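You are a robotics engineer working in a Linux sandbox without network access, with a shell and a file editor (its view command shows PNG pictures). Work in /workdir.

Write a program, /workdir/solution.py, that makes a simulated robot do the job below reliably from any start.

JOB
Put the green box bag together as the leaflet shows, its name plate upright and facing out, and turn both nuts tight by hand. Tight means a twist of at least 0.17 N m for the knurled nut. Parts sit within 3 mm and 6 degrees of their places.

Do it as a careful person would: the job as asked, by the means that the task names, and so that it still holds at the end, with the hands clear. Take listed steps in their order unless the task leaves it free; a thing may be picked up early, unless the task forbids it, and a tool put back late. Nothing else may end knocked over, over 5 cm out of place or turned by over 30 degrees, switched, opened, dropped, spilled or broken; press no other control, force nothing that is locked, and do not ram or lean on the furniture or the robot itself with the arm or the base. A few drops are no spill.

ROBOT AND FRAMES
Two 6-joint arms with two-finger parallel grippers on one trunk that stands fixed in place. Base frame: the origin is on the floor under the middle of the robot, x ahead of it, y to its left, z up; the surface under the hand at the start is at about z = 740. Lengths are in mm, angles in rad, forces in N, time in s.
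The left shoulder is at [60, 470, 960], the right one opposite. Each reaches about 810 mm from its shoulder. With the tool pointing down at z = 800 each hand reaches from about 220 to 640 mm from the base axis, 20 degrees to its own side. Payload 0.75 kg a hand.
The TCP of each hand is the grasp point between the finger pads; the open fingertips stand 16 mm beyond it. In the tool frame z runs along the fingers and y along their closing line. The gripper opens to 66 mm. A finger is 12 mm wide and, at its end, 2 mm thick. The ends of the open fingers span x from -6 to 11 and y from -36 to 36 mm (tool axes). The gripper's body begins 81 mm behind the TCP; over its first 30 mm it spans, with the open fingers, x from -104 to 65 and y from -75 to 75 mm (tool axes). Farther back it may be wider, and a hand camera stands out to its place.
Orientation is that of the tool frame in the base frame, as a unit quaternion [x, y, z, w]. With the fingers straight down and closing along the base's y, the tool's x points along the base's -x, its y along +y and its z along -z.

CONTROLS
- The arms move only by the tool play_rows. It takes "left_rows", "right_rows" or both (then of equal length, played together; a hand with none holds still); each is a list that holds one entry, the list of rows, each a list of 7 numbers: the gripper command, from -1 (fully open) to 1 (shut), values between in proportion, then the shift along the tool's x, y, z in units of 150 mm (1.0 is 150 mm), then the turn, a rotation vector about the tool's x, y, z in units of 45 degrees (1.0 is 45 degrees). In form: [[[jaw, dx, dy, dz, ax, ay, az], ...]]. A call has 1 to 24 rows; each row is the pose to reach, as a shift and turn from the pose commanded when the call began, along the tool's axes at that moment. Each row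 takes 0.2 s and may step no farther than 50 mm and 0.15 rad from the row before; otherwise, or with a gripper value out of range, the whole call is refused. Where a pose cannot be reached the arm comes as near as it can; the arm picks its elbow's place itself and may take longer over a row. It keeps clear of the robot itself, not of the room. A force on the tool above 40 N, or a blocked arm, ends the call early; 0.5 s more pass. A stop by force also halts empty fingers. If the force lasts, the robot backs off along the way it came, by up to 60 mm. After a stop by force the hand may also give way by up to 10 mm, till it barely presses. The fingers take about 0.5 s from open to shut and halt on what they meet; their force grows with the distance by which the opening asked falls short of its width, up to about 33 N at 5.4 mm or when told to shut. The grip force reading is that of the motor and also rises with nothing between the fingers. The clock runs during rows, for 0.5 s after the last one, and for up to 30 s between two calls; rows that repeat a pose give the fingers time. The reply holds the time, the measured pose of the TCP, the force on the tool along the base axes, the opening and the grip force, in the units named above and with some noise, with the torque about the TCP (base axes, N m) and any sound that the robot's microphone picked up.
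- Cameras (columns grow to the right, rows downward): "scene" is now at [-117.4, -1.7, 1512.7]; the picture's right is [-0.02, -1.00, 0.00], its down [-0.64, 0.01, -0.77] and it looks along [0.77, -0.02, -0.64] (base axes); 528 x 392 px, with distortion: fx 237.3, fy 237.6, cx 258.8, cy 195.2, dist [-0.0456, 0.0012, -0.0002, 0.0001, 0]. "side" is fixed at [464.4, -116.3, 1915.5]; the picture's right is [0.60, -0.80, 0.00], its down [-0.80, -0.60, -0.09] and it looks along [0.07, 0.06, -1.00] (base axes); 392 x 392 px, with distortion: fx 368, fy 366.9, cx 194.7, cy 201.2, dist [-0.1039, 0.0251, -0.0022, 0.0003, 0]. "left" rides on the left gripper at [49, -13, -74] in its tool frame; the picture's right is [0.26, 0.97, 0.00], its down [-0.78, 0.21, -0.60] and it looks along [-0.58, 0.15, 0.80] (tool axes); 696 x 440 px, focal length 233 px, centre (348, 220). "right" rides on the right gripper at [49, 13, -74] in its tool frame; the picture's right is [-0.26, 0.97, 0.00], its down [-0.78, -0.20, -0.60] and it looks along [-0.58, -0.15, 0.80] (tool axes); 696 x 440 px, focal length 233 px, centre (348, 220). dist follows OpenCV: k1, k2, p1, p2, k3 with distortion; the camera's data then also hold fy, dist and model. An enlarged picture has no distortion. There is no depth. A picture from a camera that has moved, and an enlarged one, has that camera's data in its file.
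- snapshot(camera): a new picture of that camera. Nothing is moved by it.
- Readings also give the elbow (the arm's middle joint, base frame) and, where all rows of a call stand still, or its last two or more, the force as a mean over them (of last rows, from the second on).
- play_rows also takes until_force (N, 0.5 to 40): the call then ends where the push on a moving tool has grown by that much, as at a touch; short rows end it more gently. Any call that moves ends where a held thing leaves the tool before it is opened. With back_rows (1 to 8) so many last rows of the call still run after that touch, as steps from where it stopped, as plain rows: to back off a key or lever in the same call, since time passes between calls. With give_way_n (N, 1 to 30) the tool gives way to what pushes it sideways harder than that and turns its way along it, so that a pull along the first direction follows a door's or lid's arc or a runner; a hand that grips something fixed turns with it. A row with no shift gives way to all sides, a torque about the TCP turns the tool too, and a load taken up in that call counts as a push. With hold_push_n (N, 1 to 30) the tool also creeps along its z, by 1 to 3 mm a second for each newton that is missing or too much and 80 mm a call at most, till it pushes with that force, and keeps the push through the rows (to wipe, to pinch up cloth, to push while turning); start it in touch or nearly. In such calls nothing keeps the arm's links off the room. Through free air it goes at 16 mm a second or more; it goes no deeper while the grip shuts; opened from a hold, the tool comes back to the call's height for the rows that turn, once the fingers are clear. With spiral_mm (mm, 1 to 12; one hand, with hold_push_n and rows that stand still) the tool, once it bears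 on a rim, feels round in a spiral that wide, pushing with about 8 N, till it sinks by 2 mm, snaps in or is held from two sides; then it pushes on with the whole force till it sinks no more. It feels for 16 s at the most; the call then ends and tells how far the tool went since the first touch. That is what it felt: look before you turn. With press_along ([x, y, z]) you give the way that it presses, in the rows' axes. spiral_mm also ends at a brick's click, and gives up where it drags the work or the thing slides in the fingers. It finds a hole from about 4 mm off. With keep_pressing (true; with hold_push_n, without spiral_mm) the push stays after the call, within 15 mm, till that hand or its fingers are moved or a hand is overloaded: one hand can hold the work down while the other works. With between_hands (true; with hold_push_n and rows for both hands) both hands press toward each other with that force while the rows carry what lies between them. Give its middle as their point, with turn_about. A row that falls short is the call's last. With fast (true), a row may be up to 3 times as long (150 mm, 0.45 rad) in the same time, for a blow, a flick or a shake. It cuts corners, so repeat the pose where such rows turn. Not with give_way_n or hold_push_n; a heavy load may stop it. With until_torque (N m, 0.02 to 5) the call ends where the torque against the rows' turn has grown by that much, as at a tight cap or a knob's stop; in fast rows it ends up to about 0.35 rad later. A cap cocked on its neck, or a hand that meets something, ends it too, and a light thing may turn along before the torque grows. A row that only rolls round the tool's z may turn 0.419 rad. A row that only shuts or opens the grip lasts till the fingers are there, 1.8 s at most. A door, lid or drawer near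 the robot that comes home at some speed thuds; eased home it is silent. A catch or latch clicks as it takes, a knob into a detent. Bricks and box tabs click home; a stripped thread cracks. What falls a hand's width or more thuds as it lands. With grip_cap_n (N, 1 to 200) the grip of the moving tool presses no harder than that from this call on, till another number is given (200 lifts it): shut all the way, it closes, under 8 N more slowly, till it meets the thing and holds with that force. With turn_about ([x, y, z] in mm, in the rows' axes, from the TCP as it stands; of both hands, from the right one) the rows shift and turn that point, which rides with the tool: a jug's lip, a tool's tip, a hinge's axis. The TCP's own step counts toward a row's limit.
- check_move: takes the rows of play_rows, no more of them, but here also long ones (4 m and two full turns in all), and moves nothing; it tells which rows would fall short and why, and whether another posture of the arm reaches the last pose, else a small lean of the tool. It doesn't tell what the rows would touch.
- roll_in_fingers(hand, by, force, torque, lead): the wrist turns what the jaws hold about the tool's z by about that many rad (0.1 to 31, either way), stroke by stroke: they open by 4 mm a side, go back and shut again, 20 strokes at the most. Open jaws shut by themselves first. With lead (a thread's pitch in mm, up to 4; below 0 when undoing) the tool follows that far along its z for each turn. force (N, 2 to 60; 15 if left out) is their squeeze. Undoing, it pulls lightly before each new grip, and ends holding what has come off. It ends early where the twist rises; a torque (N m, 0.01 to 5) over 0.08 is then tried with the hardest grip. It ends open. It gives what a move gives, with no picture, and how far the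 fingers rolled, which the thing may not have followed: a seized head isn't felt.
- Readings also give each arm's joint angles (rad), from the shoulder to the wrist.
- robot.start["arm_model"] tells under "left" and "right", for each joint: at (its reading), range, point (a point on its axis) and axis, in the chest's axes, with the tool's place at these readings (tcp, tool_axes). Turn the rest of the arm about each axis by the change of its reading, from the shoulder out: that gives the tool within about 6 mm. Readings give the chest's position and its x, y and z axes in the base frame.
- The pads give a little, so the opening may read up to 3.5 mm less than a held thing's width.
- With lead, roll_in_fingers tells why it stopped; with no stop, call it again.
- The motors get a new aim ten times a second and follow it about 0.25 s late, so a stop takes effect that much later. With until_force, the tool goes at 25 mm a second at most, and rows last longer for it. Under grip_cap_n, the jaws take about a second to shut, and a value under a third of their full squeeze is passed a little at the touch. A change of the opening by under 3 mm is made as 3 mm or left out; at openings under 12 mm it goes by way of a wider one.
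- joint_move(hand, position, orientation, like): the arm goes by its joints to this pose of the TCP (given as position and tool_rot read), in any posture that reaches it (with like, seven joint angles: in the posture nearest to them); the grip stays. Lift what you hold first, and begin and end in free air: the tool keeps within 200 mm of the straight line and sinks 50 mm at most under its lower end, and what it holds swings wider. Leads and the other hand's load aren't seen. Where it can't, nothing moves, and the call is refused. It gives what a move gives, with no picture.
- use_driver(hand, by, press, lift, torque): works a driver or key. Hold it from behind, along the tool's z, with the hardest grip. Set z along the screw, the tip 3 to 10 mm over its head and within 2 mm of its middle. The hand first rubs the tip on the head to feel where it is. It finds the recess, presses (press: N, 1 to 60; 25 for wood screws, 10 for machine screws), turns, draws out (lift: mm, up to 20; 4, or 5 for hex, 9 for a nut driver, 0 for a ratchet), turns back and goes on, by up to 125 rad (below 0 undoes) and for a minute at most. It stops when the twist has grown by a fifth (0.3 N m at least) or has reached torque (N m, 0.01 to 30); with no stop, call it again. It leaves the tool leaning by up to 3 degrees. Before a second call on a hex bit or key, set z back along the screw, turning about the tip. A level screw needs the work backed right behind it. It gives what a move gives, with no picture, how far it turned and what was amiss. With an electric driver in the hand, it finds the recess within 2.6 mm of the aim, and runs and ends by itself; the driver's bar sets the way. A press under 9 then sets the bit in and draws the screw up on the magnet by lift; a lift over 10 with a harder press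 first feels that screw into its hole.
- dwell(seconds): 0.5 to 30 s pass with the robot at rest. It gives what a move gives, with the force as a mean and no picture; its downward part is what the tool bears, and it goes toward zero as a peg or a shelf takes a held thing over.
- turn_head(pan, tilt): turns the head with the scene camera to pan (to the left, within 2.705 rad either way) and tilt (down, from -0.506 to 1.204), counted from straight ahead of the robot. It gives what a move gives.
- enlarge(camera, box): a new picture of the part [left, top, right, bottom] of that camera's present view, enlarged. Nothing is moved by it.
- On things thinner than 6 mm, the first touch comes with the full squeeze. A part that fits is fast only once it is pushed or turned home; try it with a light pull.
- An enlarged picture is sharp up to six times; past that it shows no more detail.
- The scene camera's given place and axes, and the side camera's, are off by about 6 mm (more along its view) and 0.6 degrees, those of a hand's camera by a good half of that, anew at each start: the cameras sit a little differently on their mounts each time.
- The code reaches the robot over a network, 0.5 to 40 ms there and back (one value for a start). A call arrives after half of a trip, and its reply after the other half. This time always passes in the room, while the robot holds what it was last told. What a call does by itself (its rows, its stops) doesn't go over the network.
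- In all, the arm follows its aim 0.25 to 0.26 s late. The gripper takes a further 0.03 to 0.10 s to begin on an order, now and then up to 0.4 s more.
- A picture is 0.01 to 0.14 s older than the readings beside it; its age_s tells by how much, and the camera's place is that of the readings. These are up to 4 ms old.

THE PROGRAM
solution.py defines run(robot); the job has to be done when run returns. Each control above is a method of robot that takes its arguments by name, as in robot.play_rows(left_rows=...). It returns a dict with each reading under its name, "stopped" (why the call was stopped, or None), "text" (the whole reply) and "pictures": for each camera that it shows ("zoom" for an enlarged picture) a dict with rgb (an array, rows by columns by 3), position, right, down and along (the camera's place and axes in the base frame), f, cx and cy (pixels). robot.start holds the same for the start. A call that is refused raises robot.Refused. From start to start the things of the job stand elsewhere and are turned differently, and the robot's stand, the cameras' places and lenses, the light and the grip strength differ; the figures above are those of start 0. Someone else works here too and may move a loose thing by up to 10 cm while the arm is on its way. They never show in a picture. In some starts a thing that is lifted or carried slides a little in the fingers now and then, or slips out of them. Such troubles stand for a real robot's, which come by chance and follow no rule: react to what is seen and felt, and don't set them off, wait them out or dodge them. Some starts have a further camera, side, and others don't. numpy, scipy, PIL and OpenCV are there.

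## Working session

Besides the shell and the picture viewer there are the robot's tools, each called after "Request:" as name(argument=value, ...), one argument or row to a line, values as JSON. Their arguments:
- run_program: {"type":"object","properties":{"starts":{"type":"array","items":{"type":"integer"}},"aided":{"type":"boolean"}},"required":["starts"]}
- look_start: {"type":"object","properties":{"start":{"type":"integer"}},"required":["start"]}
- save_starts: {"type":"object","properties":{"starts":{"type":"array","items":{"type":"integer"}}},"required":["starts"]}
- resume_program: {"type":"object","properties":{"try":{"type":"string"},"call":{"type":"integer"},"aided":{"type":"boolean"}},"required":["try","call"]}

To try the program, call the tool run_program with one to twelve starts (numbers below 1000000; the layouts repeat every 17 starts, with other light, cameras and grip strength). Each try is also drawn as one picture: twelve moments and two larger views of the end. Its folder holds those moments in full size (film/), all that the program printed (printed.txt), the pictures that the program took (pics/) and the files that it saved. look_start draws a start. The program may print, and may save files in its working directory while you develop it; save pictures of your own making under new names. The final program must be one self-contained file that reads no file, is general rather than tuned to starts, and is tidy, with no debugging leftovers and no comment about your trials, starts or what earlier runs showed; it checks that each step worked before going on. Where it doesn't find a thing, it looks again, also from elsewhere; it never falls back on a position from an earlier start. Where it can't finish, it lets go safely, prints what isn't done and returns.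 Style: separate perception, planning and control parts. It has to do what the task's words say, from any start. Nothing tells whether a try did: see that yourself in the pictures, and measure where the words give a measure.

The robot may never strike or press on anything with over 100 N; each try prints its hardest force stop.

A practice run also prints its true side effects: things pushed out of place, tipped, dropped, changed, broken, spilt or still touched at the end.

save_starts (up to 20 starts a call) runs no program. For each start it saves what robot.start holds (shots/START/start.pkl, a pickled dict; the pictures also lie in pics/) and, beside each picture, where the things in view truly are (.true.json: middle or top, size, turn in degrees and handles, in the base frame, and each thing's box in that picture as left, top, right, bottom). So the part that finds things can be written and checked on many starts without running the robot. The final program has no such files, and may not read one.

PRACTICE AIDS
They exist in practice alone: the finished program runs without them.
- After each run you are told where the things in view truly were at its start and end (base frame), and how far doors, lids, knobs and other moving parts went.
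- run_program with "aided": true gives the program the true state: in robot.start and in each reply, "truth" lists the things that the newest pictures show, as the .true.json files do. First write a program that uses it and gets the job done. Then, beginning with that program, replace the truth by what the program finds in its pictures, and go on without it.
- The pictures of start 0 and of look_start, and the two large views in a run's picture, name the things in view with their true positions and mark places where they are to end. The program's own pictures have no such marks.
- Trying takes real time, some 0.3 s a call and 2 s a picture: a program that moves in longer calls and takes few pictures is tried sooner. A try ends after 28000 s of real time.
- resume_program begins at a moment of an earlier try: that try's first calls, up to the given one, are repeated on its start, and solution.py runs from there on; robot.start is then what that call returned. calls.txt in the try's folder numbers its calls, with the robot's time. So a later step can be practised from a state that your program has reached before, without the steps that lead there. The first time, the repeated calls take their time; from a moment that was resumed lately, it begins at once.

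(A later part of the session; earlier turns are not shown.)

```bash
cd /workdir && cat src/h_eyes.py src/i_planning.py src/j_plans.py
```

```text
# =============================================================================
# Perception: taking pictures and keeping the world up to date
# =============================================================================

SLIDES = spread(3, 0, 0, 2), spread(18, 0, 0, 10)
SLIPS = np.array([1.5, 0.3, 1.5, 0.02, 0.04, 0.02]), np.array([5, 0.5, 5, 0.03, 0.15, 0.03])


class Eyes:
    def __init__(self, link, world, pictures):
        self.link, self.world = link, world
        self.whole = {camera: Picture(camera, pictures[camera]) for camera in ("scene", *HANDS)}

    def picture(self, camera, points=None, margin=8.0):
        """A new picture, enlarged as far as the points and a margin (mm) round them allow."""
        whole = self.whole[camera]
        eye = self.world.place(whole.camera)
        low, size = np.zeros(2), whole.size
        if points is not None:
            depth = apply(inverse(eye), points)[:, 2]
            pixels = whole.pixels(eye, points)
            seen = (depth > 20) & whole.holds(pixels, -60)
            if seen.any():
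                border = (margin * whole.f / depth[seen])[:, None]
                corners = np.clip([(pixels[seen] - border).min(0), (pixels[seen] + border).max(0)], 0, whole.size)
                size = whole.size * np.clip(((corners[1] - corners[0]) / whole.size).max(), 1 / 6, 1)
                low = np.clip(corners.mean(0) - size / 2, 0, whole.size - size)
        if size[0] > 0.9 * whole.size[0]:
            return Picture(camera, self.link.call("snapshot", camera=camera)["pictures"][camera])
        reply = self.link.call("enlarge", camera=camera, box=np.r_[low, low + size].tolist())
        return Picture(camera, reply["pictures"]["zoom"])

    def outline(self, names):
        return np.vstack([apply(place, shape.cloud) for shape, place in self.world.bodies(names)])

    def _track(self, picture, name):
        """Measures a thing. If it doesn't fit well where it was, it may have slid: on the table, or in the fingers."""
        world, parent = self.world, self.world.parent[name]
        if parent in HANDS:
            slides, about = SLIPS, world.place(parent) @ pose(PAD)
        else:
            slides, about = () if parent == "bag" else SLIDES, pose(world.place(name)[:3, 3])
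        start = world.snapshot()
        share = world.measure(picture, name)
        best = share or 0.0, world.snapshot()
        for slide in slides:
            if share is None or best[0] > 0.8:
                break
            world.restore(start)
            world.shake(parent if parent in STOCK else name, slide * [1, 1, 1, 1, 1, not kind_of(name).is_round], about)
            wider = world.measure(picture, name) or 0.0
            if wider > max(best[0] + 0.08, 0.72):
                best = wider, world.snapshot()
        world.restore(best[1])
        return best[0] >= ENOUGH_EDGES

    def look(self, camera, names, points=None, also=()):
        """Measures the things, and in passing some more, in one picture; returns those that were seen."""
        doubt = max(np.sqrt(np.trace(self.world.doubt(camera + " camera", name)[:3, :3])) for name in names)
        picture = self.picture(camera, self.outline(names) if points is None else points, 6 + 3 * doubt)
        seen = {name for name in names if self._track(picture, name)}
        return seen | {name for name in also if (self.world.measure(picture, name) or 0) >= ENOUGH_EDGES}

    def _confirm(self, camera, name, place):
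        """Takes a closer picture of a guess, and keeps it if the edges bear it out."""
        world, saved = self.world, self.world.snapshot()
        world.put(name, place, spread(4, 0.1, 0.1, 0.1 if kind_of(name).is_round else 3))
        telling = list(world.load_of(name)) if name in STOCK else []
        if self.look(camera, [*telling, name]) & set(telling or [name]):
            return True
        world.restore(saved)
        return False

    def _search(self, camera, pictures):
        """Searches some pictures of the table for all that isn't known."""
        world = self.world
        for name in THINGS:
            if not world.knows(name) and not world.in_bag(name):
                overview = Overview(pictures, world, world.things())
                any(self._confirm(camera, name, place) for _, place in guesses(overview, name, world.load_of(name)))

    def _gone(self, pictures, name):
        others = [thing for thing in self.world.things() if thing not in (name, *self.world.load_of(name))]
        return Overview(pictures, self.world, others).score(self.world.bodies([name])[0]) < 0.22

    def review_table(self):
        """Looks over the table with the scene camera, and searches for what has moved or is missing."""
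        world = self.world
        pictures = [self.picture("scene", np.vstack([box((215, 750), ys, (TABLE,)), box((720,), ys, (TABLE + 90,))]), 0)
                    for ys in ((-20, 520), (-520, 20))]
        gone = [name for name in world.things() if world.parent[name] in (None, *STOCK) and self._gone(pictures, name)]
        for name in {world.parent[name] or name for name in gone}:
            world.forget(name)
        self._search("scene", pictures)

    def look_about(self, hand):
        """Measures all that a hand's camera shows, which also teaches the arm's errors, and searches for the rest."""
        picture = self.picture(hand)
        for name in [hand, *self.world.things()]:
            if name not in STOCK:
                self.world.measure(picture, name)
        self._search(hand, [picture])


# =============================================================================
# Planning: keeping clear of things
# =============================================================================

BACK_OF_TABLE = np.array([(780, y, z) for y in range(-350, 351, 10) for z in range(740, 1001, 20)], float)


class Surroundings:
    """What one arm must keep clear of, as points."""

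    def __init__(self, world, hand, leave_out=(), other_rolls=(0.0,)):
        self.world, self.hand = world, hand
        self.held = [(kind_of(name).shape, world.relative(hand, name)) for name in world.riding_on(hand)]
        bodies = world.bodies([name for name in world.things()
                               if name not in leave_out and name not in world.riding_on(hand)])
        tool = world.place(other(hand))
        bodies += arm_bodies(other(hand), world.joints[other(hand)], tool)[1:] + finger_bodies(tool, WIDEST)
        bodies += [(HAND_BODY, tool @ pose(axes=rot_z(roll))) for roll in other_rolls]
        self.things = np.vstack([apply(place, shape.cloud) for shape, place in bodies] + [BACK_OF_TABLE])

    def _distance(self, bodies, points, within):
        for shape, place in bodies:
            middle, radius = apply(place, (shape.low + shape.high) / 2), norm(shape.high - shape.low) / 2
            near = points[(np.abs(points - middle) < radius + within).all(1)]
            within = shape.distance(apply(inverse(place), near), within)
        return within

    def finger_room(self, tool, gap):
        return self._distance(finger_bodies(tool, gap), self.things, 30.0)

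    def body_room(self, tool, q):
        """Room round the hand's body and the forearm; the robot's base plate asks for more than things do."""
        bodies = arm_bodies(self.hand, q, tool)[:2]
        corners = apply(tool, HAND_BODY.points)
        over_plate = np.maximum(corners[:, 0] - BASE_PLATE.high[0], corners[:, 2] - BASE_PLATE.high[2]).min()
        return min(self._distance(bodies, self.things, 40.0), corners[:, 2].min() - TABLE, over_plate - 5)

    def load_room(self, tool):
        return self._distance([(shape, tool @ local) for shape, local in self.held], self.things, 40.0)

    def cost(self, tool, gap, finger_room=2.0):
        """What speaks against having the tool here; infinite if it can't be."""
        q = self.world.joints_for(self.hand, tool)
        in_joints = room_in_joints(q)
        if in_joints < 0 or apply(tool, FINGER_TIP)[:, 2].min() < TABLE - 1.5:
            return np.inf
        fingers = self.finger_room(tool, gap)
        body = self.body_room(tool, q) if fingers >= finger_room else 0
        if body < 7:
            return np.inf
        return 6 * max(0.25 - in_joints, 0) + max(25 - body, 0) / 8 + max(6 - fingers, 0) / 8 + 0.05 * abs(q[5])

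    def reaches(self, tool):
        return room_in_joints(self.world.joints_for(self.hand, tool)) >= 0

    def _raised(self, tool, by):
        """Joint angles for the tool raised, and drawn in or out as far as its reach asks."""
        inward = unit((SHOULDER[self.hand] - tool[:3, 3] + TOOL_LENGTH * tool[:3, 2]) * [1, 1, 0])
        choices = (self.world.joints_for(self.hand, pose(by * UP + way * inward) @ tool)
                   for way in (0, *range(8, 160, 8), *range(-15, -150, -15)))
        return next((q for q in choices if room_in_joints(q) >= 0), None)

    def _tightness(self, path, gap):
        """By how much (mm) a path comes closer to things than it should; near its ends it may be as close as they."""
        joints = np.vstack([np.linspace(a, b, int(np.abs(b - a).max() / 0.05) + 2) for a, b in zip(path, path[1:])])
        tools = [self.world.tool_at(self.hand, q) for q in joints]
        room = np.array([min(self.finger_room(tool, gap), self.body_room(tool, q), self.load_room(tool),
                             self._over_plate(tool)) for tool, q in zip(tools, joints)])
        wanted = np.full(len(room), 24.0)
        for end in (0, -1):
            way = np.array([norm((tool[:3, 3] - tools[end][:3, 3])[:2]) for tool in tools])
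            wanted = np.minimum(wanted, min(room[end], 24) - 4 + 0.5 * way)
        return (wanted - room).max()

    def _over_plate(self, tool):
        points = np.vstack([apply(tool @ local, box(*zip(shape.low, shape.high))) for shape, local in self.held]
                           + [tool[None, :3, 3] + 16 * tool[:3, 2]])
        return np.maximum(points[:, 0] - BASE_PLATE.high[0], points[:, 2] - BASE_PLATE.high[2]).min()

    def route(self, goal, gap):
        """Joint angles that lead to a pose: straight up, over everything, and straight down."""
        start = self.world.place(self.hand)
        best = np.inf, None
        for level in max(start[2, 3], goal[2, 3]) + np.arange(0, 260, 30):
            legs = [[self._raised(tool, by) for by in np.linspace(0, level - tool[2, 3], 6)[1:]] for tool in (start, goal)]
            path = [self.world.joints[self.hand], *legs[0], *legs[1][::-1], self.world.joints_for(self.hand, goal)]
            path = [q for q in path if q is not None]
            best = min(best, (self._tightness(path, gap), path), key=lambda pair: pair[0])
            if best[0] <= 0:
                break
        return best[1]


# =============================================================================
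# Planning: which hand takes a part, how, and where to
# =============================================================================

LIFT = 28.0
FINGER_PLAY = 1.2


class Grip:
    """A way to hold a part: the tool's pose in the part's frame. A nut is held close to the wrist's own axis."""

    def __init__(self, pinch, lean, flipped, on_axis):
        corner_drop = 5 * (abs(np.cos(lean)) + abs(np.sin(lean)) - 1)
        pad = PAD * [0.3, 1, 1] if on_axis else PAD
        self.tool = (pinch.frame @ shift(z=-corner_drop) @ pose(axes=rot_y(lean) @ rot_z(np.pi * flipped))
                     @ pose(-pad))
        self.pinch, self.lean, self.width = pinch, abs(lean), pinch.width
        self.opening, self.parting = min(pinch.width + 20, WIDEST), min(pinch.width + 10, WIDEST)


@lru_cache(None)
def all_grips(name):
    shape = kind_of(name).shape
    grips = [Grip(pinch, lean, flipped, name.startswith("nut") and lean == 0) for pinch in kind_of(name).pinches
             for lean in np.r_[-50:51:5] * DEG for flipped in (0, 1)]
    return [grip for grip in grips if HAND_BODY.distance(apply(inverse(grip.tool), shape.cloud), 10) > 7]


def slant(tool):
    return np.arccos(np.clip(-tool[2, 2], -1, 1))


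def seat_of(world, name):
    """Where a part belongs, going by what it slides into."""
    seats = [world.place(host) @ inverse(SEATS.get(host, np.eye(4))) @ SEATS[name] for host in fit_of(name).hosts]
    return nudged(seats[0], step_between(seats[0], seats[-1]) / 2)


def ways_round(name):
    """The turns that make no difference to a part."""
    kind = kind_of(name)
    return [pose(axes=rot_z(a)) for a in np.arange(12) * 30 * DEG] if kind.is_round else kind.alike


def lead_in(name, turned, corner):
    """Poses of a part, as against its seat, that bring it in. A snug part dips one lower corner in on a slant, until
    that lies against the wall, and comes upright as it sinks; so it finds its way from 2 mm off."""
    fit, half = fit_of(name), kind_of(name).shape.high
    toward, snug = fit.snug * np.array([*corner, 0]), fit.snug.sum()
    drop = 5.5 if snug == 2 else 6.5
    tilt = np.array([-toward[1] * drop / (2 * half[1]), toward[0] * drop / (2 * half[0]), 0])
    stages = [(-3.1, -3, 1), (2.1, 7.5, 1)] + [(2.0, 12.5, 0.9)] * int(snug == 2) + [(0.5, drop * snug + 9, 0)]
    return [pose(toward * (half + aside) + (0, fit.bias, fit.entry - depth), turn(share * tilt))
            @ pose(-toward * half) @ turned for aside, depth, share in stages[:None if snug else 2]]


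class Carry:
    """A hand, its grip, and where the part is to go: a pose on the table, or a turn in its seat."""

    def __init__(self, cost=np.inf, hand=None, grip=None, goal=None):
        self.cost, self.hand, self.grip, self.goal = cost, hand, grip, goal


class Planner:
    """Plans for one part."""

    def __init__(self, world, name, banned=()):
        self.world, self.name, self.banned = world, name, banned
        self.around = {hand: Surroundings(world, hand, [name, *world.riding_on(name)]) for hand in HANDS}

    def _cost(self, hand, tool, gap, rise, finger_room=2.0):
        """Of having the tool here, if it can also rise from here."""
        top = raised(tool, rise)
        if norm(apply(top, (0, 0, -TOOL_LENGTH)) - SHOULDER[hand]) > 615 or not self.around[hand].reaches(top):
            return np.inf
        return self.around[hand].cost(tool, gap, finger_room)

    def picks(self, place, wanted=lambda grip: True):
        """The ways to take the part from a place, the most upright grips first: (least cost, hand, grip)."""
        grips = [(grip.pinch.cost + (max(grip.lean, slant(place @ grip.tool)) / (20 * DEG)) ** 2, grip)
                 for grip in all_grips(self.name) if wanted(grip) and slant(place @ grip.tool) < 51 * DEG]
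        return [(cost, hand, grip) for cost, grip in sorted(grips, key=lambda pair: pair[0])
                for hand in HANDS if (hand, grip) not in self.banned]

    def _pick_cost(self, hand, grip, place):
        return self._cost(hand, place @ grip.tool, grip.opening, 50)

    def release_height(self, hand, tool, gap):
        """How far above its seat the part has to be let go, for the fingers to stay clear."""
        fit = fit_of(self.name)
        heights = np.arange(fit.last, np.clip(fit.entry - 12, 1, 30), 1.5)
        return next((h for h in heights if min(self.around[hand].finger_room(raised(tool, h), g)
                                               for g in (gap - 10, gap)) >= FINGER_PLAY), None)

    def seating(self, hand, grip, in_hand=None):
        """The best way round to bring the part to its seat."""
        best, seat, rise = Carry(), seat_of(self.world, self.name), fit_of(self.name).entry + LIFT
        for turned in ways_round(self.name):
            tool = seat @ turned @ (grip.tool if in_hand is None else in_hand)
            if slant(tool) < 53 * DEG and self.around[hand].reaches(raised(tool, rise)):
                height = self.release_height(hand, tool, grip.parting)
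                if height is not None:
                    cost = self._cost(hand, raised(tool, height), grip.parting, rise - height, FINGER_PLAY) + height / 10
                    best = min(best, Carry(cost, hand, grip, turned), key=lambda carry: carry.cost)
        return best

    def to_seat(self, place):
        def fits(grip):
            return grip.pinch.steady and (grip.lean == 0 or not self.name.startswith("nut"))

        best, seat = Carry(), seat_of(self.world, self.name)
        hands = [hand for hand in HANDS if norm((seat[:3, 3] - SHOULDER[hand])[:2]) < 580]
        for least, hand, grip in self.picks(place, fits):
            if least > best.cost - 0.5:
                break
            cost = least + self._pick_cost(hand, grip, place) if hand in hands else np.inf
            if cost < best.cost - 0.5:
                carry = self.seating(hand, grip)
                carry.cost += cost
                best = min(best, carry, key=lambda one: one.cost)
        return best

    def _feasible_picks(self, place):
        found = [(least + self._pick_cost(hand, grip, place), hand, grip) for least, hand, grip in self.picks(place)]
        return sorted((pick for pick in found if pick[0] < np.inf), key=lambda pick: pick[0])

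    def _to_place(self, picks, goal, limit=np.inf):
        best = Carry()
        for cost, hand, grip in picks:
            if cost > min(best.cost, limit) - 0.5:
                break
            if slant(goal @ grip.tool) < 51 * DEG:
                carry = Carry(cost + self._cost(hand, goal @ grip.tool, grip.parting, 50), hand, grip, goal)
                best = min(best, carry, key=lambda one: one.cost)
        return best

    def room_at(self, goal):
        return kind_of(self.name).shape.distance(apply(inverse(goal), self.around["left"].things), 60.0)

    def to_one_of(self, goals):
        """The best carry to the first of the goals that is free and within reach."""
        picks = self._feasible_picks(self.world.place(self.name))
        carries = (self._to_place(picks, goal) for goal in goals if self.room_at(goal) > 15)
        return next((carry for carry in carries if carry.hand), Carry())

    def relay(self, keep_clear=None):
        """A carry to a free place on the table from which the part can go to its seat."""
        place, seat = self.world.place(self.name), seat_of(self.world, self.name)[:3, 3]
        picks, best, hits = self._feasible_picks(place), Carry(), 0
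        handy = np.array([400.0, 240.0 * np.sign(seat[1] if abs(seat[1]) > 60 else place[1, 3]), TABLE])
        spots = box(range(260, 580, 35), range(-420, 421, 35), (TABLE,))
        for spot in spots[np.argsort(norm(spots - handy))]:
            goals = [pose(spot, rot_z(yaw)) for yaw in np.arange(12) * 30 * DEG]
            carries = [self._to_place(picks, goal, best.cost) for goal in goals
                       if self.room_at(goal) > 35 and not (keep_clear and keep_clear(self.name, goal))]
            for carry in sorted(carries, key=lambda one: one.cost)[:1 if kind_of(self.name).is_round else 4]:
                if carry.cost < best.cost:
                    carry.cost += self.to_seat(carry.goal).cost
                    best, hits = min(best, carry, key=lambda one: one.cost), hits + (carry.cost < np.inf)
            if hits >= 5:
                break
        return best


def pressing_pose(world, hand, name, spots):
    """The best pose in which a hand's shut fingertips touch one of some spots on a part, clear of the other hand
    however that rolls; and its cost."""
    around = Surroundings(world, hand, [name, "bag"], np.arange(12) * 30 * DEG)
    tips = pose(-FINGER_TIP[:4].mean(0) * [1, 0, 1])
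    tools = [pose(spot, rot_x(-SIDE[hand] * lean) @ pointing_down(yaw)) @ tips for spot in apply(world.place(name), spots)
             for lean in np.r_[0:21:10] * DEG for yaw in np.arange(12) * 30 * DEG]
    costs = [around.cost(raised(tool, 5), 0, 3.0) + slant(tool) for tool in tools]
    return min(costs), tools[np.argmin(costs)]


def steadying_pose(world, hand, nut):
    """The best pose in which a hand holds the handle's arch on the side that is far from a nut, clear of the other
    hand however that rolls; and its cost."""
    around = Surroundings(world, hand, ["handle"], np.arange(12) * 30 * DEG)
    away, crown = -np.sign(world.relative("handle", nut)[0, 3]), next(p for p in KINDS["handle"].pinches if p.steady)
    tools = [world.place("handle") @ shift(z=3.3) @ pose(axes=rot_y(away * along)) @ shift(z=-3.3) @ grip.tool
             for along in np.r_[20:41:10] * DEG for grip in all_grips("handle") if grip.pinch is crown]
    costs = [around.cost(tool, WIDEST) + slant(tool) if around.reaches(raised(tool, 50)) else np.inf for tool in tools]
    return min(costs), tools[np.argmin(costs)]
```

```bash
cd /workdir && cat src/k_control.py src/m_job.py
```

```text
# =============================================================================
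# Control: the arms
# =============================================================================

class Setback(Exception):
    """A move or a step didn't work out."""


class Link:
    """Calls the robot, and hands each reply's readings to the world."""

    def __init__(self, robot, world):
        self.robot, self.world, self.last = robot, world, robot.start
        self._read(robot.start)

    def _read(self, reply):
        self.last = reply
        for hand in HANDS:
            q = np.delete(reply[hand + "_joint angles"], 2)
            slope = jacobian(hand, q)[:3]
            miss = reply[hand + "_position"] - forward(hand, q)[:3, 3]
            q = q + slope.T @ np.linalg.solve(slope @ slope.T + 150 ** 2 * np.eye(3), miss)
            self.world.read(hand, q, reply[hand + "_finger_gap"])

    def call(self, control, **arguments):
        try:
            reply = getattr(self.robot, control)(**arguments)
        except self.robot.Refused as refusal:
            raise Setback(f"{control} was refused: {refusal}") from refusal
        if "left_joint angles" in reply:
            self._read(reply)
        return reply


class Arm:
    """The joints stop short of their command by their friction. That is made up for, and a pose is met best when
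    every joint comes in from the same side each time."""

    FRICTION = np.array([2.3, 14, 4.5, 2.7, 2, 3.4]) / 1000
    RUN_UP = np.array([16, 20, 12, 22, 14, 22]) / 1000
    EASE_IN = (0.3, 0.55, 0.75, 0.88, 0.96, 1.0)

    def __init__(self, link, world, hand):
        self.link, self.world, self.hand = link, world, hand
        self.command, self.opening = world.joints[hand], WIDEST
        self.sag, self.side = np.array([0, 18, 7, 0, 2, 0]) / 1000, np.ones(6)

    @property
    def tool(self):
        return self.world.place(self.hand)

    @property
    def gap(self):
        return self.world.gap[self.hand]

    @property
    def twist(self):
        """The torque with which the wrist, pointing down, turns clockwise."""
        return self.link.last[self.hand + "_moment"][2]

    def _rows(self, commands):
        start = inverse(forward(self.hand, self.command))
        steps = [step_between(np.eye(4), start @ forward(self.hand, q)) for q in commands]
        jaw = 1 - 2 * self.opening / WIDEST
        return {self.hand + "_rows": [[[jaw, *(s[:3] / 150).tolist(), *(s[3:] / (45 * DEG)).tolist()] for s in steps]]}

    def _play(self, commands, **options):
        for first in range(0, len(commands), 24):
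            part = commands[first:first + 24]
            reply = self.link.call("play_rows", **self._rows(part), **options)
            self.command = part[-1]
            if reply["stopped"] or np.abs(self.world.joints[self.hand] - self.command).max() > 0.15:
                self.command = self.world.joints[self.hand]
                raise Setback(f"the {self.hand} arm was stopped: {reply['stopped']}")

    def _aim(self):
        """The joint angles that the present command is meant to give."""
        return self.command + self.sag - self.FRICTION * self.side

    def _commands(self, joints):
        """Commands that bring the joints to these angles one after another, in spite of sag and friction."""
        commands, before = [], self._aim()
        for q in joints:
            turning = (q - before) * self.side < -0.002
            self.side = np.where(turning, -self.side, self.side)
            before = np.where((q - before) * self.side > 0, q, before)
            commands.append(q - self.sag + self.FRICTION * self.side)
        return commands

    def _learn(self, rate):
        self.sag = self.sag + rate * (self.world.joints[self.hand] - self._aim())

    def _paced(self, path, pace):
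        """Rows along a path of joint angles, starting and ending gently."""
        fine = np.vstack([np.linspace(a, b, int(np.abs(b - a).max() / 0.04) + 2) for a, b in zip(path, path[1:])])
        tools = [forward(self.hand, q) for q in fine]
        steps = np.array([step_between(a, b) for a, b in zip(tools, tools[1:])])
        time = np.r_[0, np.cumsum(np.maximum(norm(steps[:, :3]), 290 * norm(steps[:, 3:])) / pace + 1e-9)]
        count = int(np.ceil(time[-1])) + 2
        rates = np.minimum(np.minimum(np.arange(1, count + 1), np.arange(count, 0, -1)), 3)
        rates = rates if 3 * time[-1] <= 1.05 * rates.sum() else np.insert(rates, count // 2, 3)
        at = np.cumsum(rates) / rates.sum() * time[-1]
        return list(np.array([np.interp(at, time, joint) for joint in fine.T]).T)

    def follow(self, path, pace=30.0, free=True):
        self._play(self._commands(self._paced(path, pace)))
        if free:
            self._learn(0.6)

    def line(self, *goals, pace=8.0):
        """Goes straight to one pose after another."""
        start = self.world.tool_at(self.hand, self._aim())
        tools = [start]
        for a, b in zip((start, *goals), goals):
            step = step_between(a, b)
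            count = int(max(norm(step[:3]), 200 * norm(step[3:])) / 15) + 1
            tools += [nudged(a, step * (k + 1) / count) for k in range(count)]
        self.follow([self.world.joints_for(self.hand, tool) for tool in tools], pace, free=False)

    def sink(self, goal):
        """Goes straight down to a pose, and makes up for it where the joints stop a little short."""
        self.line(goal, pace=5)
        for _ in range(2):
            if 1.2 < self.tool[2, 3] - goal[2, 3] < 6:
                self._learn(0.8)
                self.line(goal, pace=5)

    def rise(self, by, pace=8.0):
        self.line(raised(self.world.tool_at(self.hand, self._aim()), by), pace=pace)

    def press(self, force, level):
        """Sinks in small steps until the tool is down at a level and pushes with a force; tells whether it does."""
        for _ in range(25):
            push = self.link.last[self.hand + "_ft_force"][2]
            if push > force * (1 if self.tool[2, 3] < level + 2.5 else 2.5):
                return True
            self.rise(-1.5, 1.5)
        return False

    def rolled_to(self, angle):
        """The roll that brings the wrist to an angle from the middle of its range."""
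        return angle + SIDE[self.hand] * self.command[5]

    def roll(self, angle, sink=0.0, step=0.14, **options):
        """Turns the tool about its own axis, sinking a little on the way; tells whether it got all the way round."""
        change = np.linalg.solve(jacobian(self.hand, self._aim()), [0, 0, -sink, 0, 0, 0])
        change[5] -= SIDE[self.hand] * angle
        count = int(abs(angle) / step) + 1
        commands = self.command + np.outer(np.arange(1, count + 1) / count, change)
        slack = (self.world.joints[self.hand] - self.command) * [1, 1, 1, 1, 1, 0]
        try:
            for part in np.array_split(commands, int(abs(angle) / 2.9) + 1):
                self._play(part, **options)
        except Setback:
            self._play([self.command - slack])
            return False
        return True

    def unwind(self):
        """Takes the twist off the wrist."""
        self._play([np.r_[self.command[:5], self.world.joints[self.hand][5]]] * 2)

    def travel(self, goal):
        self.follow(Surroundings(self.world, self.hand).route(goal, max(self.gap, self.opening)))

    def jump(self, q):
        """Goes by its joints through free air; this also tells the robot the command outright."""
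        tool = forward(self.hand, q)
        self.link.call("joint_move", hand=self.hand, position=tool[:3, 3].tolist(),
                       orientation=Rotation.from_matrix(tool[:3, :3]).as_quat().tolist(), like=np.insert(q, 2, 0).tolist())
        self.command = q

    def miss(self, goal, points, along):
        """How far points that ride on the tool are from where they should be: across a direction, and along it."""
        off = apply(self.tool, points) - apply(goal, points)
        return norm(off - np.outer(off @ along, along)).max(), np.abs(off @ along).max()

    def settle(self, goal, points, along, tolerance, tries=10):
        """Comes in along a direction, again and again, until the points (tool frame) are where the goal has them."""
        q = self.world.joints_for(self.hand, goal)
        back = self.world.joints_for(self.hand, pose(-12 * along) @ goal)
        side = np.where(q - back < -0.003, -1.0, 1.0)
        run_up = back - side * self.RUN_UP
        for k in range(tries):
            self._play(self._commands(self._paced([self._aim(), back], 20) + [run_up]
                                      + [run_up + (q - run_up) * share for share in self.EASE_IN]))
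            across, short = self.miss(goal, points, along)
            self._learn(0.85 if across > 2 or short > 3 else 0.4)
            if max(across / tolerance, short / 1.2) < 1 + 0.1 * k:
                return True
        return False

    def open_to(self, opening):
        self.opening = min(opening, WIDEST)
        self._play([self.command] * 3)

    def shut(self, force):
        self.opening = 0.0
        self._play([self.command] * 5, grip_cap_n=force)


# =============================================================================
# The job
# =============================================================================

WORK_PLACE = pose((264, 12, TABLE), rot_z(-90 * DEG))
VIEWS = (((300, 230, 1040), -35), ((420, 300, 1020), -85), ((330, 90, 1020), 10))
ATTEMPTS = 6


def in_work_place(name, place):
    points = apply(inverse(WORK_PLACE) @ place, kind_of(name).shape.cloud)
    return (np.abs(points[:, :2]) < (165, 95)).all(1).any()


class Job:
    def __init__(self, robot):
        self.world = World(np.eye(4))
        self.link = Link(robot, self.world)
        self.link.call("turn_head", pan=0.0, tilt=0.8)
        scene = self.link.call("snapshot", camera="scene")["pictures"]["scene"]
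        self.eyes = Eyes(self.link, self.world, dict(robot.start["pictures"], scene=scene))
        self.world.put("scene camera", self.eyes.whole["scene"].given, spread(6, 6, 0.6, 0.6))
        self.hands = {name: Hand(self.link, self.world, self.eyes, name) for name in HANDS}
        self.tried = []

    # --- finding things -------------------------------------------------------------------------------------

    def look_round(self, wanted=None):
        """Looks at the table from above with each free hand, until a wanted thing is found."""
        for hand in self.hands.values():
            side = SIDE[hand.name]
            for place, yaw in VIEWS:
                if not hand.part and not (wanted and self.world.knows(wanted)):
                    hand.arm.travel(pose(np.multiply(place, (1, side, 1)), pointing_down(side * yaw * DEG, 10 * DEG)))
                    self.eyes.look_about(hand.name)
            hand.park()

    def survey(self):
        for hand in self.hands.values():
            hand.arm.jump(HOME[hand.name])
        self.eyes.review_table()
        self.look_round()

    def locate(self, name):
        """Brings the whole table up to date, and makes sure of the bag and of one part."""
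        world = self.world
        self.eyes.review_table()
        for wanted in ("bag", name):
            if not world.knows(wanted):
                self.look_round(wanted)
            if not world.knows(wanted):
                raise Setback(f"the {wanted} isn't found")
        twin = name.replace("1", "2")
        if name != twin and all(world.knows(one) and world.parent[one] is None for one in (name, twin)):
            if world.place(name)[1, 3] < world.place(twin)[1, 3]:
                world.swap(name, twin)

    # --- moving things --------------------------------------------------------------------------------------

    def _holder_of(self, name):
        return next((hand for hand in self.hands.values() if hand.part == name), None)

    def _take(self, name, carry):
        if not carry.hand:
            raise Setback(f"no way is found to move the {name}")
        self.tried.append((carry.hand, carry.grip))
        self.hands[carry.hand].take(name, carry.grip)
        self.tried.clear()
        return self.hands[carry.hand]

    def _planner(self, name):
        """A grip that has failed twice isn't tried again."""
        return Planner(self.world, name, [one for one in self.tried if self.tried.count(one) > 1])

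    def _move(self, name, carry):
        hand = self._take(name, carry)
        hand.set_down(carry.goal)
        hand.park()

    def bring_bag(self):
        """Clears the place where both arms reach well, and sets the bag there."""
        world = self.world
        self.locate("bag")
        if self._holder_of("bag"):
            self._holder_of("bag").set_down(WORK_PLACE)
            return self.clear_hands()
        off = step_between(world.place("bag"), WORK_PLACE)
        if norm(off[:3]) < 25 and abs(off[5]) < 8 * DEG:
            return
        for name in world.things():
            if name in SEATS and not world.in_bag(name) and in_work_place(name, world.place(name)):
                planner, saved = self._planner(name), world.snapshot()
                world.local["bag"] = WORK_PLACE
                carry = planner.relay(in_work_place)
                world.restore(saved)
                self._move(name, carry)
        self._move("bag", self._planner("bag").to_one_of([WORK_PLACE]))

    def pick_up(self, name):
        """Takes a part in a grip that can seat it, if need be by way of another place on the table."""
        carry = self._planner(name).to_seat(self.world.place(name))
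        if not carry.hand:
            self._move(name, self._planner(name).relay())
            carry = self._planner(name).to_seat(self.world.place(name))
        return self._take(name, carry)

    def clear_hands(self):
        for hand in self.hands.values():
            hand.back_off()

    # --- the steps ------------------------------------------------------------------------------------------

    def _height_in_bag(self, name, camera):
        """How far above its seat a camera shows a part, or None if it doesn't show it there."""
        seen = self.eyes.look(camera, ["bag", name], None if camera == "scene" else self.eyes.outline([name]))
        return self.world.local[name][2, 3] - SEATS[name][2, 3] if name in seen else None

    def check_seated(self, name, hand):
        """Makes sure that a part is down in its seat, and presses it there if it sticks."""
        world = self.world
        for _ in range(3):
            near = None if hand.at_home() else self._height_in_bag(name, hand.name)
            hand.park()
            height = self._height_in_bag(name, "scene")
            if height is None and near is None:
                world.shake(name, spread(0.5, 9, 2, 0))
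                height = self._height_in_bag(name, "scene")
            height = near if height is None else height
            if height is None:
                world.forget(name)
                raise Setback(f"the {name} isn't in its place")
            if height < 2.8:
                return
            hand.press_on(name, [fit_of(name).top], 12.0)
            world.put(name, SEATS[name], spread(0.7, 1.5, 0.7, 0.5), "bag")
            hand.withdraw(name)
        raise Setback(f"the {name} sticks above its place")

    def _nearer_hand(self, name):
        return self.hands["left" if seat_of(self.world, name)[1, 3] > 0 else "right"]

    def fit(self, name):
        self.locate(name)
        hand = self._holder_of(name)
        if not self.world.in_bag(name):
            hand = hand or self.pick_up(name)
            (ThreadStart if name in NUTS else Insertion)(hand).run()
        hand = hand or self._nearer_hand(name)
        if name in NUTS:
            NutTurning(hand, name).run_down()
            hand.park()
        else:
            self.check_seated(name, hand)

    def tighten(self, nut):
        """One hand turns the nut, while the other keeps the bag from turning along."""
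        self.locate(nut)
        hand = self._nearer_hand(nut)
        helper, turning = self.hands[other(hand.name)], NutTurning(hand, nut)
        turning.come()
        helper.steady_bag(nut)
        turning.tighten()
        helper.arm.open_to(WIDEST)
        helper.withdraw("handle")
        self.clear_hands()

    def persist(self, step, *arguments):
        for attempt in range(ATTEMPTS):
            try:
                if attempt:
                    self.clear_hands()
                return step(*arguments)
            except Setback as setback:
                print(f"Setback: {setback}")
        raise Setback("no attempts are left")

    def run(self):
        self.persist(self.survey)
        self.persist(self.bring_bag)
        for name in SEATS:
            self.persist(self.fit, name)
        for nut in NUTS:
            self.persist(self.tighten, nut)


def run(robot):
    Job(robot).run()
```

```bash
cd /workdir && cat src/l_hands.py
```

```text
# =============================================================================
# Control: what a hand does with a part
# =============================================================================

HOME = {hand: backward(hand, pose((200, 620 * side, 1050), pointing_down(0.3 * side))) for hand, side in SIDE.items()}
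GENTLE_GRIP, TURNING_GRIP, FULL_GRIP = 9, 15, 200


class Hand:
    def __init__(self, link, world, eyes, name):
        self.link, self.world, self.eyes, self.name = link, world, eyes, name
        self.arm, self.part, self.grip = Arm(link, world, name), None, None

    def at_home(self):
        return np.abs(self.world.joints[self.name] - HOME[self.name]).max() < 0.1

    def park(self):
        if not self.at_home():
            self.arm.travel(self.world.tool_at(self.name, HOME[self.name]))
            self.arm.jump(HOME[self.name])

    def tool_for(self, place):
        """The tool's pose that has the held part at a place."""
        return place @ inverse(self.world.relative(self.name, self.part))

    def underside(self):
        """The held part's lower corners, in the tool frame."""
        shape = kind_of(self.part).shape
        return apply(self.world.relative(self.name, self.part), box(*zip(shape.low[:2], shape.high[:2]), (0,)))

    def see(self, name, also=()):
        if name not in self.eyes.look(self.name, [name], also=also):
            raise Setback(f"the {self.name} hand doesn't see the {name}")

    def holds(self, grip):
        return grip.width - 4.5 - 10 * grip.pinch.soft < self.arm.gap < grip.width + 2.5 and self.arm.gap > 1

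    def check_hold(self):
        if not self.holds(self.grip):
            raise Setback(f"the {self.name} hand has no proper hold of the {self.part}")

    def _lift(self):
        """How high a part is lifted before it goes anywhere; the bag droops in the fingers."""
        return LIFT + (22 if self.part == "bag" else 4)

    def _check_load(self):
        self.check_hold()
        if self.part != "bag":
            self.see(self.part)

    def _note_hold(self):
        """The pads have centred the part and squared it up."""
        frame = self.world.relative(self.name, self.part) @ self.grip.pinch.frame
        across = frame[:3, 1] * np.sign(frame[1, 1])
        squared = pose(frame[:3, 3] * [1, 0, 1], turn(np.cross(across, Y)) @ frame[:3, :3])
        self.world.put(self.part, squared @ inverse(self.grip.pinch.frame), np.full(6, 1e-3), self.name)
        self.world.shake(self.part, np.array([1.2, 0.4, 1.0, 0.015, 0.025, 0.015]), self.arm.tool @ pose(PAD))
        if self.grip.pinch.soft:
            self.world.shapes[self.part] = lining_shape(round(2 * self.arm.gap + 2) / 2)

    def take(self, part, grip):
        world, arm = self.world, self.arm

        def tool(height=0.0):
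            return raised(world.place(part) @ grip.tool, height)

        shape = kind_of(part).shape
        depth = apply(world.place(part), shape.points)[:, 2].max() - apply(tool(), FINGER_TIP)[:, 2].min()
        planned = world.place(part)
        arm.open_to(WIDEST)
        arm.travel(tool(depth + 25))
        self.see(part)
        if norm(step_between(planned, world.place(part))[:3]) > 12:
            raise Setback(f"the {part} has been moved")
        arm.open_to(grip.opening)
        for _ in range(3):
            arm.settle(tool(depth + 4), FINGER_TIP[:4], -UP, 0.8)
            self.see(part)
            miss = arm.miss(tool(depth + 4), FINGER_TIP[:4], -UP)[0]
            if miss < 1.2:
                break
        if miss > 3:
            raise Setback(f"the {self.name} hand doesn't get to the {part}")
        arm.sink(tool())
        arm.shut(GENTLE_GRIP if grip.pinch.soft else FULL_GRIP)
        self.part, self.grip = part, grip
        self.check_hold()
        self._note_hold()
        arm.line(raised(tool(), self._lift()), pace=6)
        self._check_load()

    def release(self, opening):
        self.arm.open_to(opening)
        self.world.shapes[self.part], self.part = kind_of(self.part).shape, None

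    def withdraw(self, part):
        """Rises until the fingers are clear of a part."""
        top = apply(self.world.place(part), kind_of(part).shape.points)[:, 2].max()
        tips = apply(self.arm.tool, FINGER_TIP)[:, 2].min()
        self.arm.line(raised(self.arm.tool, max(top - tips, 0) + 20))
        self.arm.open_to(WIDEST)

    def set_down(self, goal):
        part = self.part
        self.arm.travel(self.tool_for(raised(goal, self._lift())))
        self._check_load()
        self.arm.settle(self.tool_for(raised(goal, self._lift() - 25)), self.underside(), -UP, 2.0, tries=4)
        self.arm.line(self.tool_for(raised(goal, -1.5)), pace=3)
        place = self.world.place(part)
        self.release(self.grip.parting)
        self.world.put(part, pose((*place[:2, 3], TABLE), rot_z(yaw_of(place))), spread(2.5, 0.1, 0.1, 1.5))
        self.withdraw(part)
        self.eyes.look(self.name, [part])

    def press_on(self, part, spots, force):
        """Presses on a part with shut fingertips, and stays there."""
        cost, tool = pressing_pose(self.world, self.name, part, spots)
        if cost == np.inf:
            raise Setback(f"the {self.name} hand has no room to press on the {part}")
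        self.arm.shut(GENTLE_GRIP)
        self.arm.travel(raised(tool, 45))
        self.arm.settle(raised(tool, 25), FINGER_TIP[:4], -UP, 1.0, tries=5)
        self.arm.sink(raised(tool, 3))
        if not self.arm.press(force, tool[2, 3]):
            raise Setback(f"the {self.name} hand doesn't meet the {part}")

    def steady_bag(self, nut):
        """Takes hold of the bag by its handle, on the side that is far from a nut."""
        cost, tool = steadying_pose(self.world, self.name, nut)
        if cost == np.inf:
            raise Setback(f"the {self.name} hand has no room to hold the bag")
        aim = inverse(self.world.place("handle")) @ tool
        self.arm.open_to(WIDEST)
        self.arm.travel(raised(tool, 50))
        self.see("handle", also=["bag"])
        self.arm.settle(raised(self.world.place("handle") @ aim, 12), FINGER_TIP[:4], -UP, 1.0, tries=5)
        self.arm.sink(self.world.place("handle") @ aim)
        self.arm.shut(GENTLE_GRIP)
        if not 8 < self.arm.gap < 17:
            raise Setback(f"the {self.name} hand has no proper hold of the handle")

    def back_off(self):
        """After a setback: gets clear of things. A part that has left the fingers counts as lost."""
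        if self.part and not self.holds(self.grip):
            self.world.forget(self.part)
            self.release(min(self.arm.gap + 12, WIDEST))
        elif not self.part and self.arm.opening == 0 and self.arm.gap > 3:
            self.arm.open_to(self.arm.gap + 12)
        if not self.at_home():
            self.park()
        if not self.part:
            self.arm.open_to(WIDEST)


# =============================================================================
# Control: putting a part in
# =============================================================================

class Insertion:
    """Brings the part that a hand holds to its seat."""

    def __init__(self, hand):
        self.hand, self.arm, self.world, self.eyes = hand, hand.arm, hand.world, hand.eyes
        self.part, self.fit, self.turned = hand.part, fit_of(hand.part), np.eye(4)

    def tool(self, height):
        return self.hand.tool_for(raised(seat_of(self.world, self.part), height) @ self.turned)

    def height(self):
        """How far the held part is above its seat."""
        return apply(inverse(seat_of(self.world, self.part)) @ self.arm.tool, self.hand.underside())[:, 2].mean()

    def sight(self):
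        """Measures the held part and what it goes into."""
        self.hand.check_hold()
        shape = kind_of(self.part).shape
        mouth = apply(raised(seat_of(self.world, self.part), self.fit.entry),
                      box(*zip(shape.low[:2] - 15, shape.high[:2] + 15), (0,)))
        points = np.vstack([self.eyes.outline([self.part]), mouth])
        names = list(dict.fromkeys(["bag", *self.fit.hosts, self.part]))
        seen = self.eyes.look("scene", names, points) | self.eyes.look(self.hand.name, names, points)
        if not {self.part, "bag"} <= seen:
            raise Setback(f"the {self.part} and the bag are not both in sight")

    def line_up(self, stages):
        """Brings the held part to the first of some tool poses by sight, coming in toward the second."""
        for _ in range(4):
            start, end = stages()[:2]
            along = unit(step_between(start, end)[:3])
            self.arm.settle(start, self.hand.underside(), along, 0.6)
            self.sight()
            across, short = self.arm.miss(stages()[0], self.hand.underside(), along)
            if across < 0.9 and short < 1.6:
                break
        if across > 3:
            raise Setback(f"the {self.part} can't be lined up with its place")

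    def after_touch(self):
        self.world.shake("bag", spread(0.8, 0, 0, 0.3))
        self.world.shake(self.part, np.array([0.3, 0.1, 0.3, 0.005, 0.015, 0.005]), self.arm.tool @ pose(PAD))

    def _stages(self, corner):
        seat = seat_of(self.world, self.part)
        return [self.hand.tool_for(seat @ stage) for stage in lead_in(self.part, self.turned, corner)]

    def _steadiness(self, corner):
        """A stroke is steadiest when the shoulder keeps sinking and the elbow is well bent."""
        first, last = (self.world.joints_for(self.hand.name, tool) for tool in self._stages(corner)[:2])
        return min(last[1] - first[1], 0.005) / 0.01 + 2 * min(first[2], 1.0)

    def _sinks_to(self, tool, pace, slack):
        self.arm.line(tool, pace=pace)
        corners = self.hand.underside()
        return (apply(self.arm.tool, corners) - apply(tool, corners))[:, 2].mean() < slack

    def _engage(self):
        """Brings the part a little way in; tells whether it went."""
        corner = max(box(BOTH, BOTH, (0,))[:, :2], key=self._steadiness)
        self.line_up(lambda: self._stages(corner))
        went = all(self._sinks_to(tool, 1.5, 4.0) for tool in self._stages(corner)[1:])
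        self.after_touch()
        if went:
            self.sight()
        return went and self.height() < lead_in(self.part, self.turned, corner)[-1][2, 3] + 4.5

    def _slide_home(self):
        """Takes the part down as far as the fingers have room; tells whether it went."""
        last = Planner(self.world, self.part).release_height(self.hand.name, self.tool(0), self.hand.grip.parting)
        last = self.fit.entry / 3 if last is None else last
        heights = np.arange(last, max(self.fit.entry - 25, last + 1), 22)[::-1]
        return all(self._sinks_to(self.tool(height), 5, 6.0) for height in heights)

    def run(self):
        hand, planner = self.hand, Planner(self.world, self.part)
        carry = planner.seating(hand.name, hand.grip, self.world.relative(self.part, hand.name))
        carry = carry if carry.hand else planner.seating(hand.name, hand.grip)
        if not carry.hand:
            raise Setback(f"the {hand.name} hand can't bring the {self.part} to its place")
        self.turned = carry.goal
        self.arm.travel(self.tool(self.fit.entry + 20))
        for _ in range(4):
            self.sight()
            if self._engage() and self._slide_home():
                hand.release(hand.grip.parting)
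                self.world.put(self.part, SEATS[self.part], spread(0.7, 1.5, 0.7, 0.5), "bag")
                return hand.withdraw(self.part)
            self.after_touch()
            self.arm.line(self.tool(self.fit.entry + 15))
        raise Setback(f"the {self.part} doesn't go in")


# =============================================================================
# Control: the nuts
# =============================================================================

STROKE, NUT_OPENING = 5.6, 37.0
STROKE_SINKS = THREAD_PITCH * STROKE / (2 * np.pi)
SNUG, ENOUGH_TWIST, TIGHT = 0.08, 0.22, 0.34  # N m as read, of which about 0.03 is the wrist's own friction


def wound_back(world, hand, tool):
    """The turn about the upright that puts the wrist, with the tool pointing down, at the start of a stroke."""
    return pose(axes=rot_z(STROKE / 2 - SIDE[hand] * world.joints_for(hand, tool)[5]))


class ThreadStart(Insertion):
    """Sets the nut that a hand holds on its stud, and gives it its first turn."""

    def _takes(self):
        self.line_up(lambda: [self.tool(self.fit.entry + 3), self.tool(0)])
        self.arm.line(self.tool(self.fit.entry - 4), pace=1.5)
        turned = self.height() < self.fit.entry - 0.3 and self.arm.roll(STROKE, STROKE_SINKS, until_torque=SNUG)
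        self.after_touch()
        self.sight()
        return turned and self.height() < self.fit.entry - 1.3

    def run(self):
        self.turned = wound_back(self.world, self.hand.name, self.tool(0))
        self.arm.travel(self.tool(self.fit.entry + 20))
        for _ in range(3):
            self.sight()
            if self._takes():
                height = self.height()
                self.arm.rise(3)
                self.hand.release(NUT_OPENING)
                return self.world.put(self.part, raised(SEATS[self.part], height), spread(0.3, 1, 0.3, 0.1), "bag")
            self.arm.roll(self.arm.rolled_to(-STROKE / 2), -STROKE_SINKS)
            self.arm.line(self.tool(self.fit.entry + 15))
        raise Setback(f"the thread doesn't take the {self.part}")


class NutTurning:
    """Turns a nut that is on its stud."""

    def __init__(self, hand, nut):
        self.hand, self.nut, self.arm, self.world = hand, nut, hand.arm, hand.world
        self.light, self.firm = (Grip(kind_of(nut).pinches[0], 0.0, False, on_axis) for on_axis in (True, False))

    def _tool(self, grip):
        place = self.world.place(self.nut)
        return place @ wound_back(self.world, self.hand.name, place @ grip.tool) @ grip.tool

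    def _look(self):
        """Brass hardly shows on brass; the nut's place also follows from the parts round it."""
        self.world.shake("bag", spread(1.5, 0, 0, 0.7))
        near = [self.nut.replace("nut", "washer"), "handle", "rim"]
        if not self.hand.eyes.look(self.hand.name, [self.nut], also=near):
            self.hand.see("bag")

    def _get_round(self, grip):
        """Brings the open fingers down round the nut."""
        self.arm.open_to(NUT_OPENING)
        self.arm.settle(raised(self._tool(grip), 22), FINGER_TIP[:4], -UP, 1.0)
        self.arm.sink(self._tool(grip))

    def come(self):
        if self.hand.at_home():
            self.arm.travel(raised(self._tool(self.firm), 45))
            self._look()
            self._get_round(self.firm)

    def _take_anew(self, grip, force, aside, deeper):
        """Opens, winds the wrist back, and takes the nut by its knurl, within so much aside and so much deeper."""
        self.arm.open_to(NUT_OPENING)
        self.arm.roll(self.arm.rolled_to(-STROKE / 2), step=0.41)
        for attempt in range(4):
            self._look()
            x, y, z = (inverse(self.arm.tool) @ self._tool(grip))[:3, 3]
            if abs(x) < aside + 0.5 * attempt and abs(y) < 3.5 and -deeper < z < 2.5:
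                self.arm.shut(force)
                break
            self._get_round(grip)
        if not self.hand.holds(grip):
            raise Setback(f"the {self.hand.name} hand has no proper hold of the {self.nut}")

    def _let_go(self):
        self.arm.open_to(NUT_OPENING)
        self.hand.withdraw(self.nut)

    def run_down(self):
        """Turns the nut lightly, stroke by stroke, until it bears on its washer."""
        self.come()
        for _ in range(12):
            self._take_anew(self.light, TURNING_GRIP, 3.0, 5.5)
            free = self.arm.roll(STROKE, STROKE_SINKS, until_torque=SNUG)
            self.world.local[self.nut] = raised(self.world.local[self.nut], -STROKE_SINKS * (1 if free else 0.5))
            self.world.shake(self.nut, spread(0, 0.4, 0, 0))
            if not free and self.world.local[self.nut][2, 3] < SEATS[self.nut][2, 3] + 2.8:
                return self._let_go()
        raise Setback(f"the {self.nut} doesn't run down")

    def _turn_firmly(self):
        """Turns on in small steps until the nut is tight or the fingers slip; returns the twists on the way."""
        self._take_anew(self.firm, FULL_GRIP, 1.3, 3.8)
        twists, turned = [0.0], 0.0
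        while turned < 1.2 and twists[-1] < TIGHT and (max(twists) < ENOUGH_TWIST or twists[-1] > max(twists) - 0.1):
            step = 0.035 if twists[-1] > 0.13 else 0.07
            self.arm.roll(step)
            twists, turned = twists + [self.arm.twist], turned + step
        self.arm.unwind()
        return np.array(twists)

    def tighten(self):
        """The twist may rise and fall before the nut is home, so only a high one is believed at once. A grip that is
        too weak for that has to give enough twist several times over."""
        stalls = 0
        for _ in range(14):
            twists = self._turn_firmly()
            stalls = stalls + 1 if (twists[1:] + twists[:-1]).max() / 2 >= ENOUGH_TWIST else 0
            if twists[-1] >= TIGHT or stalls == 4:
                return self._let_go()
        raise Setback(f"the {self.nut} doesn't get tight")
```

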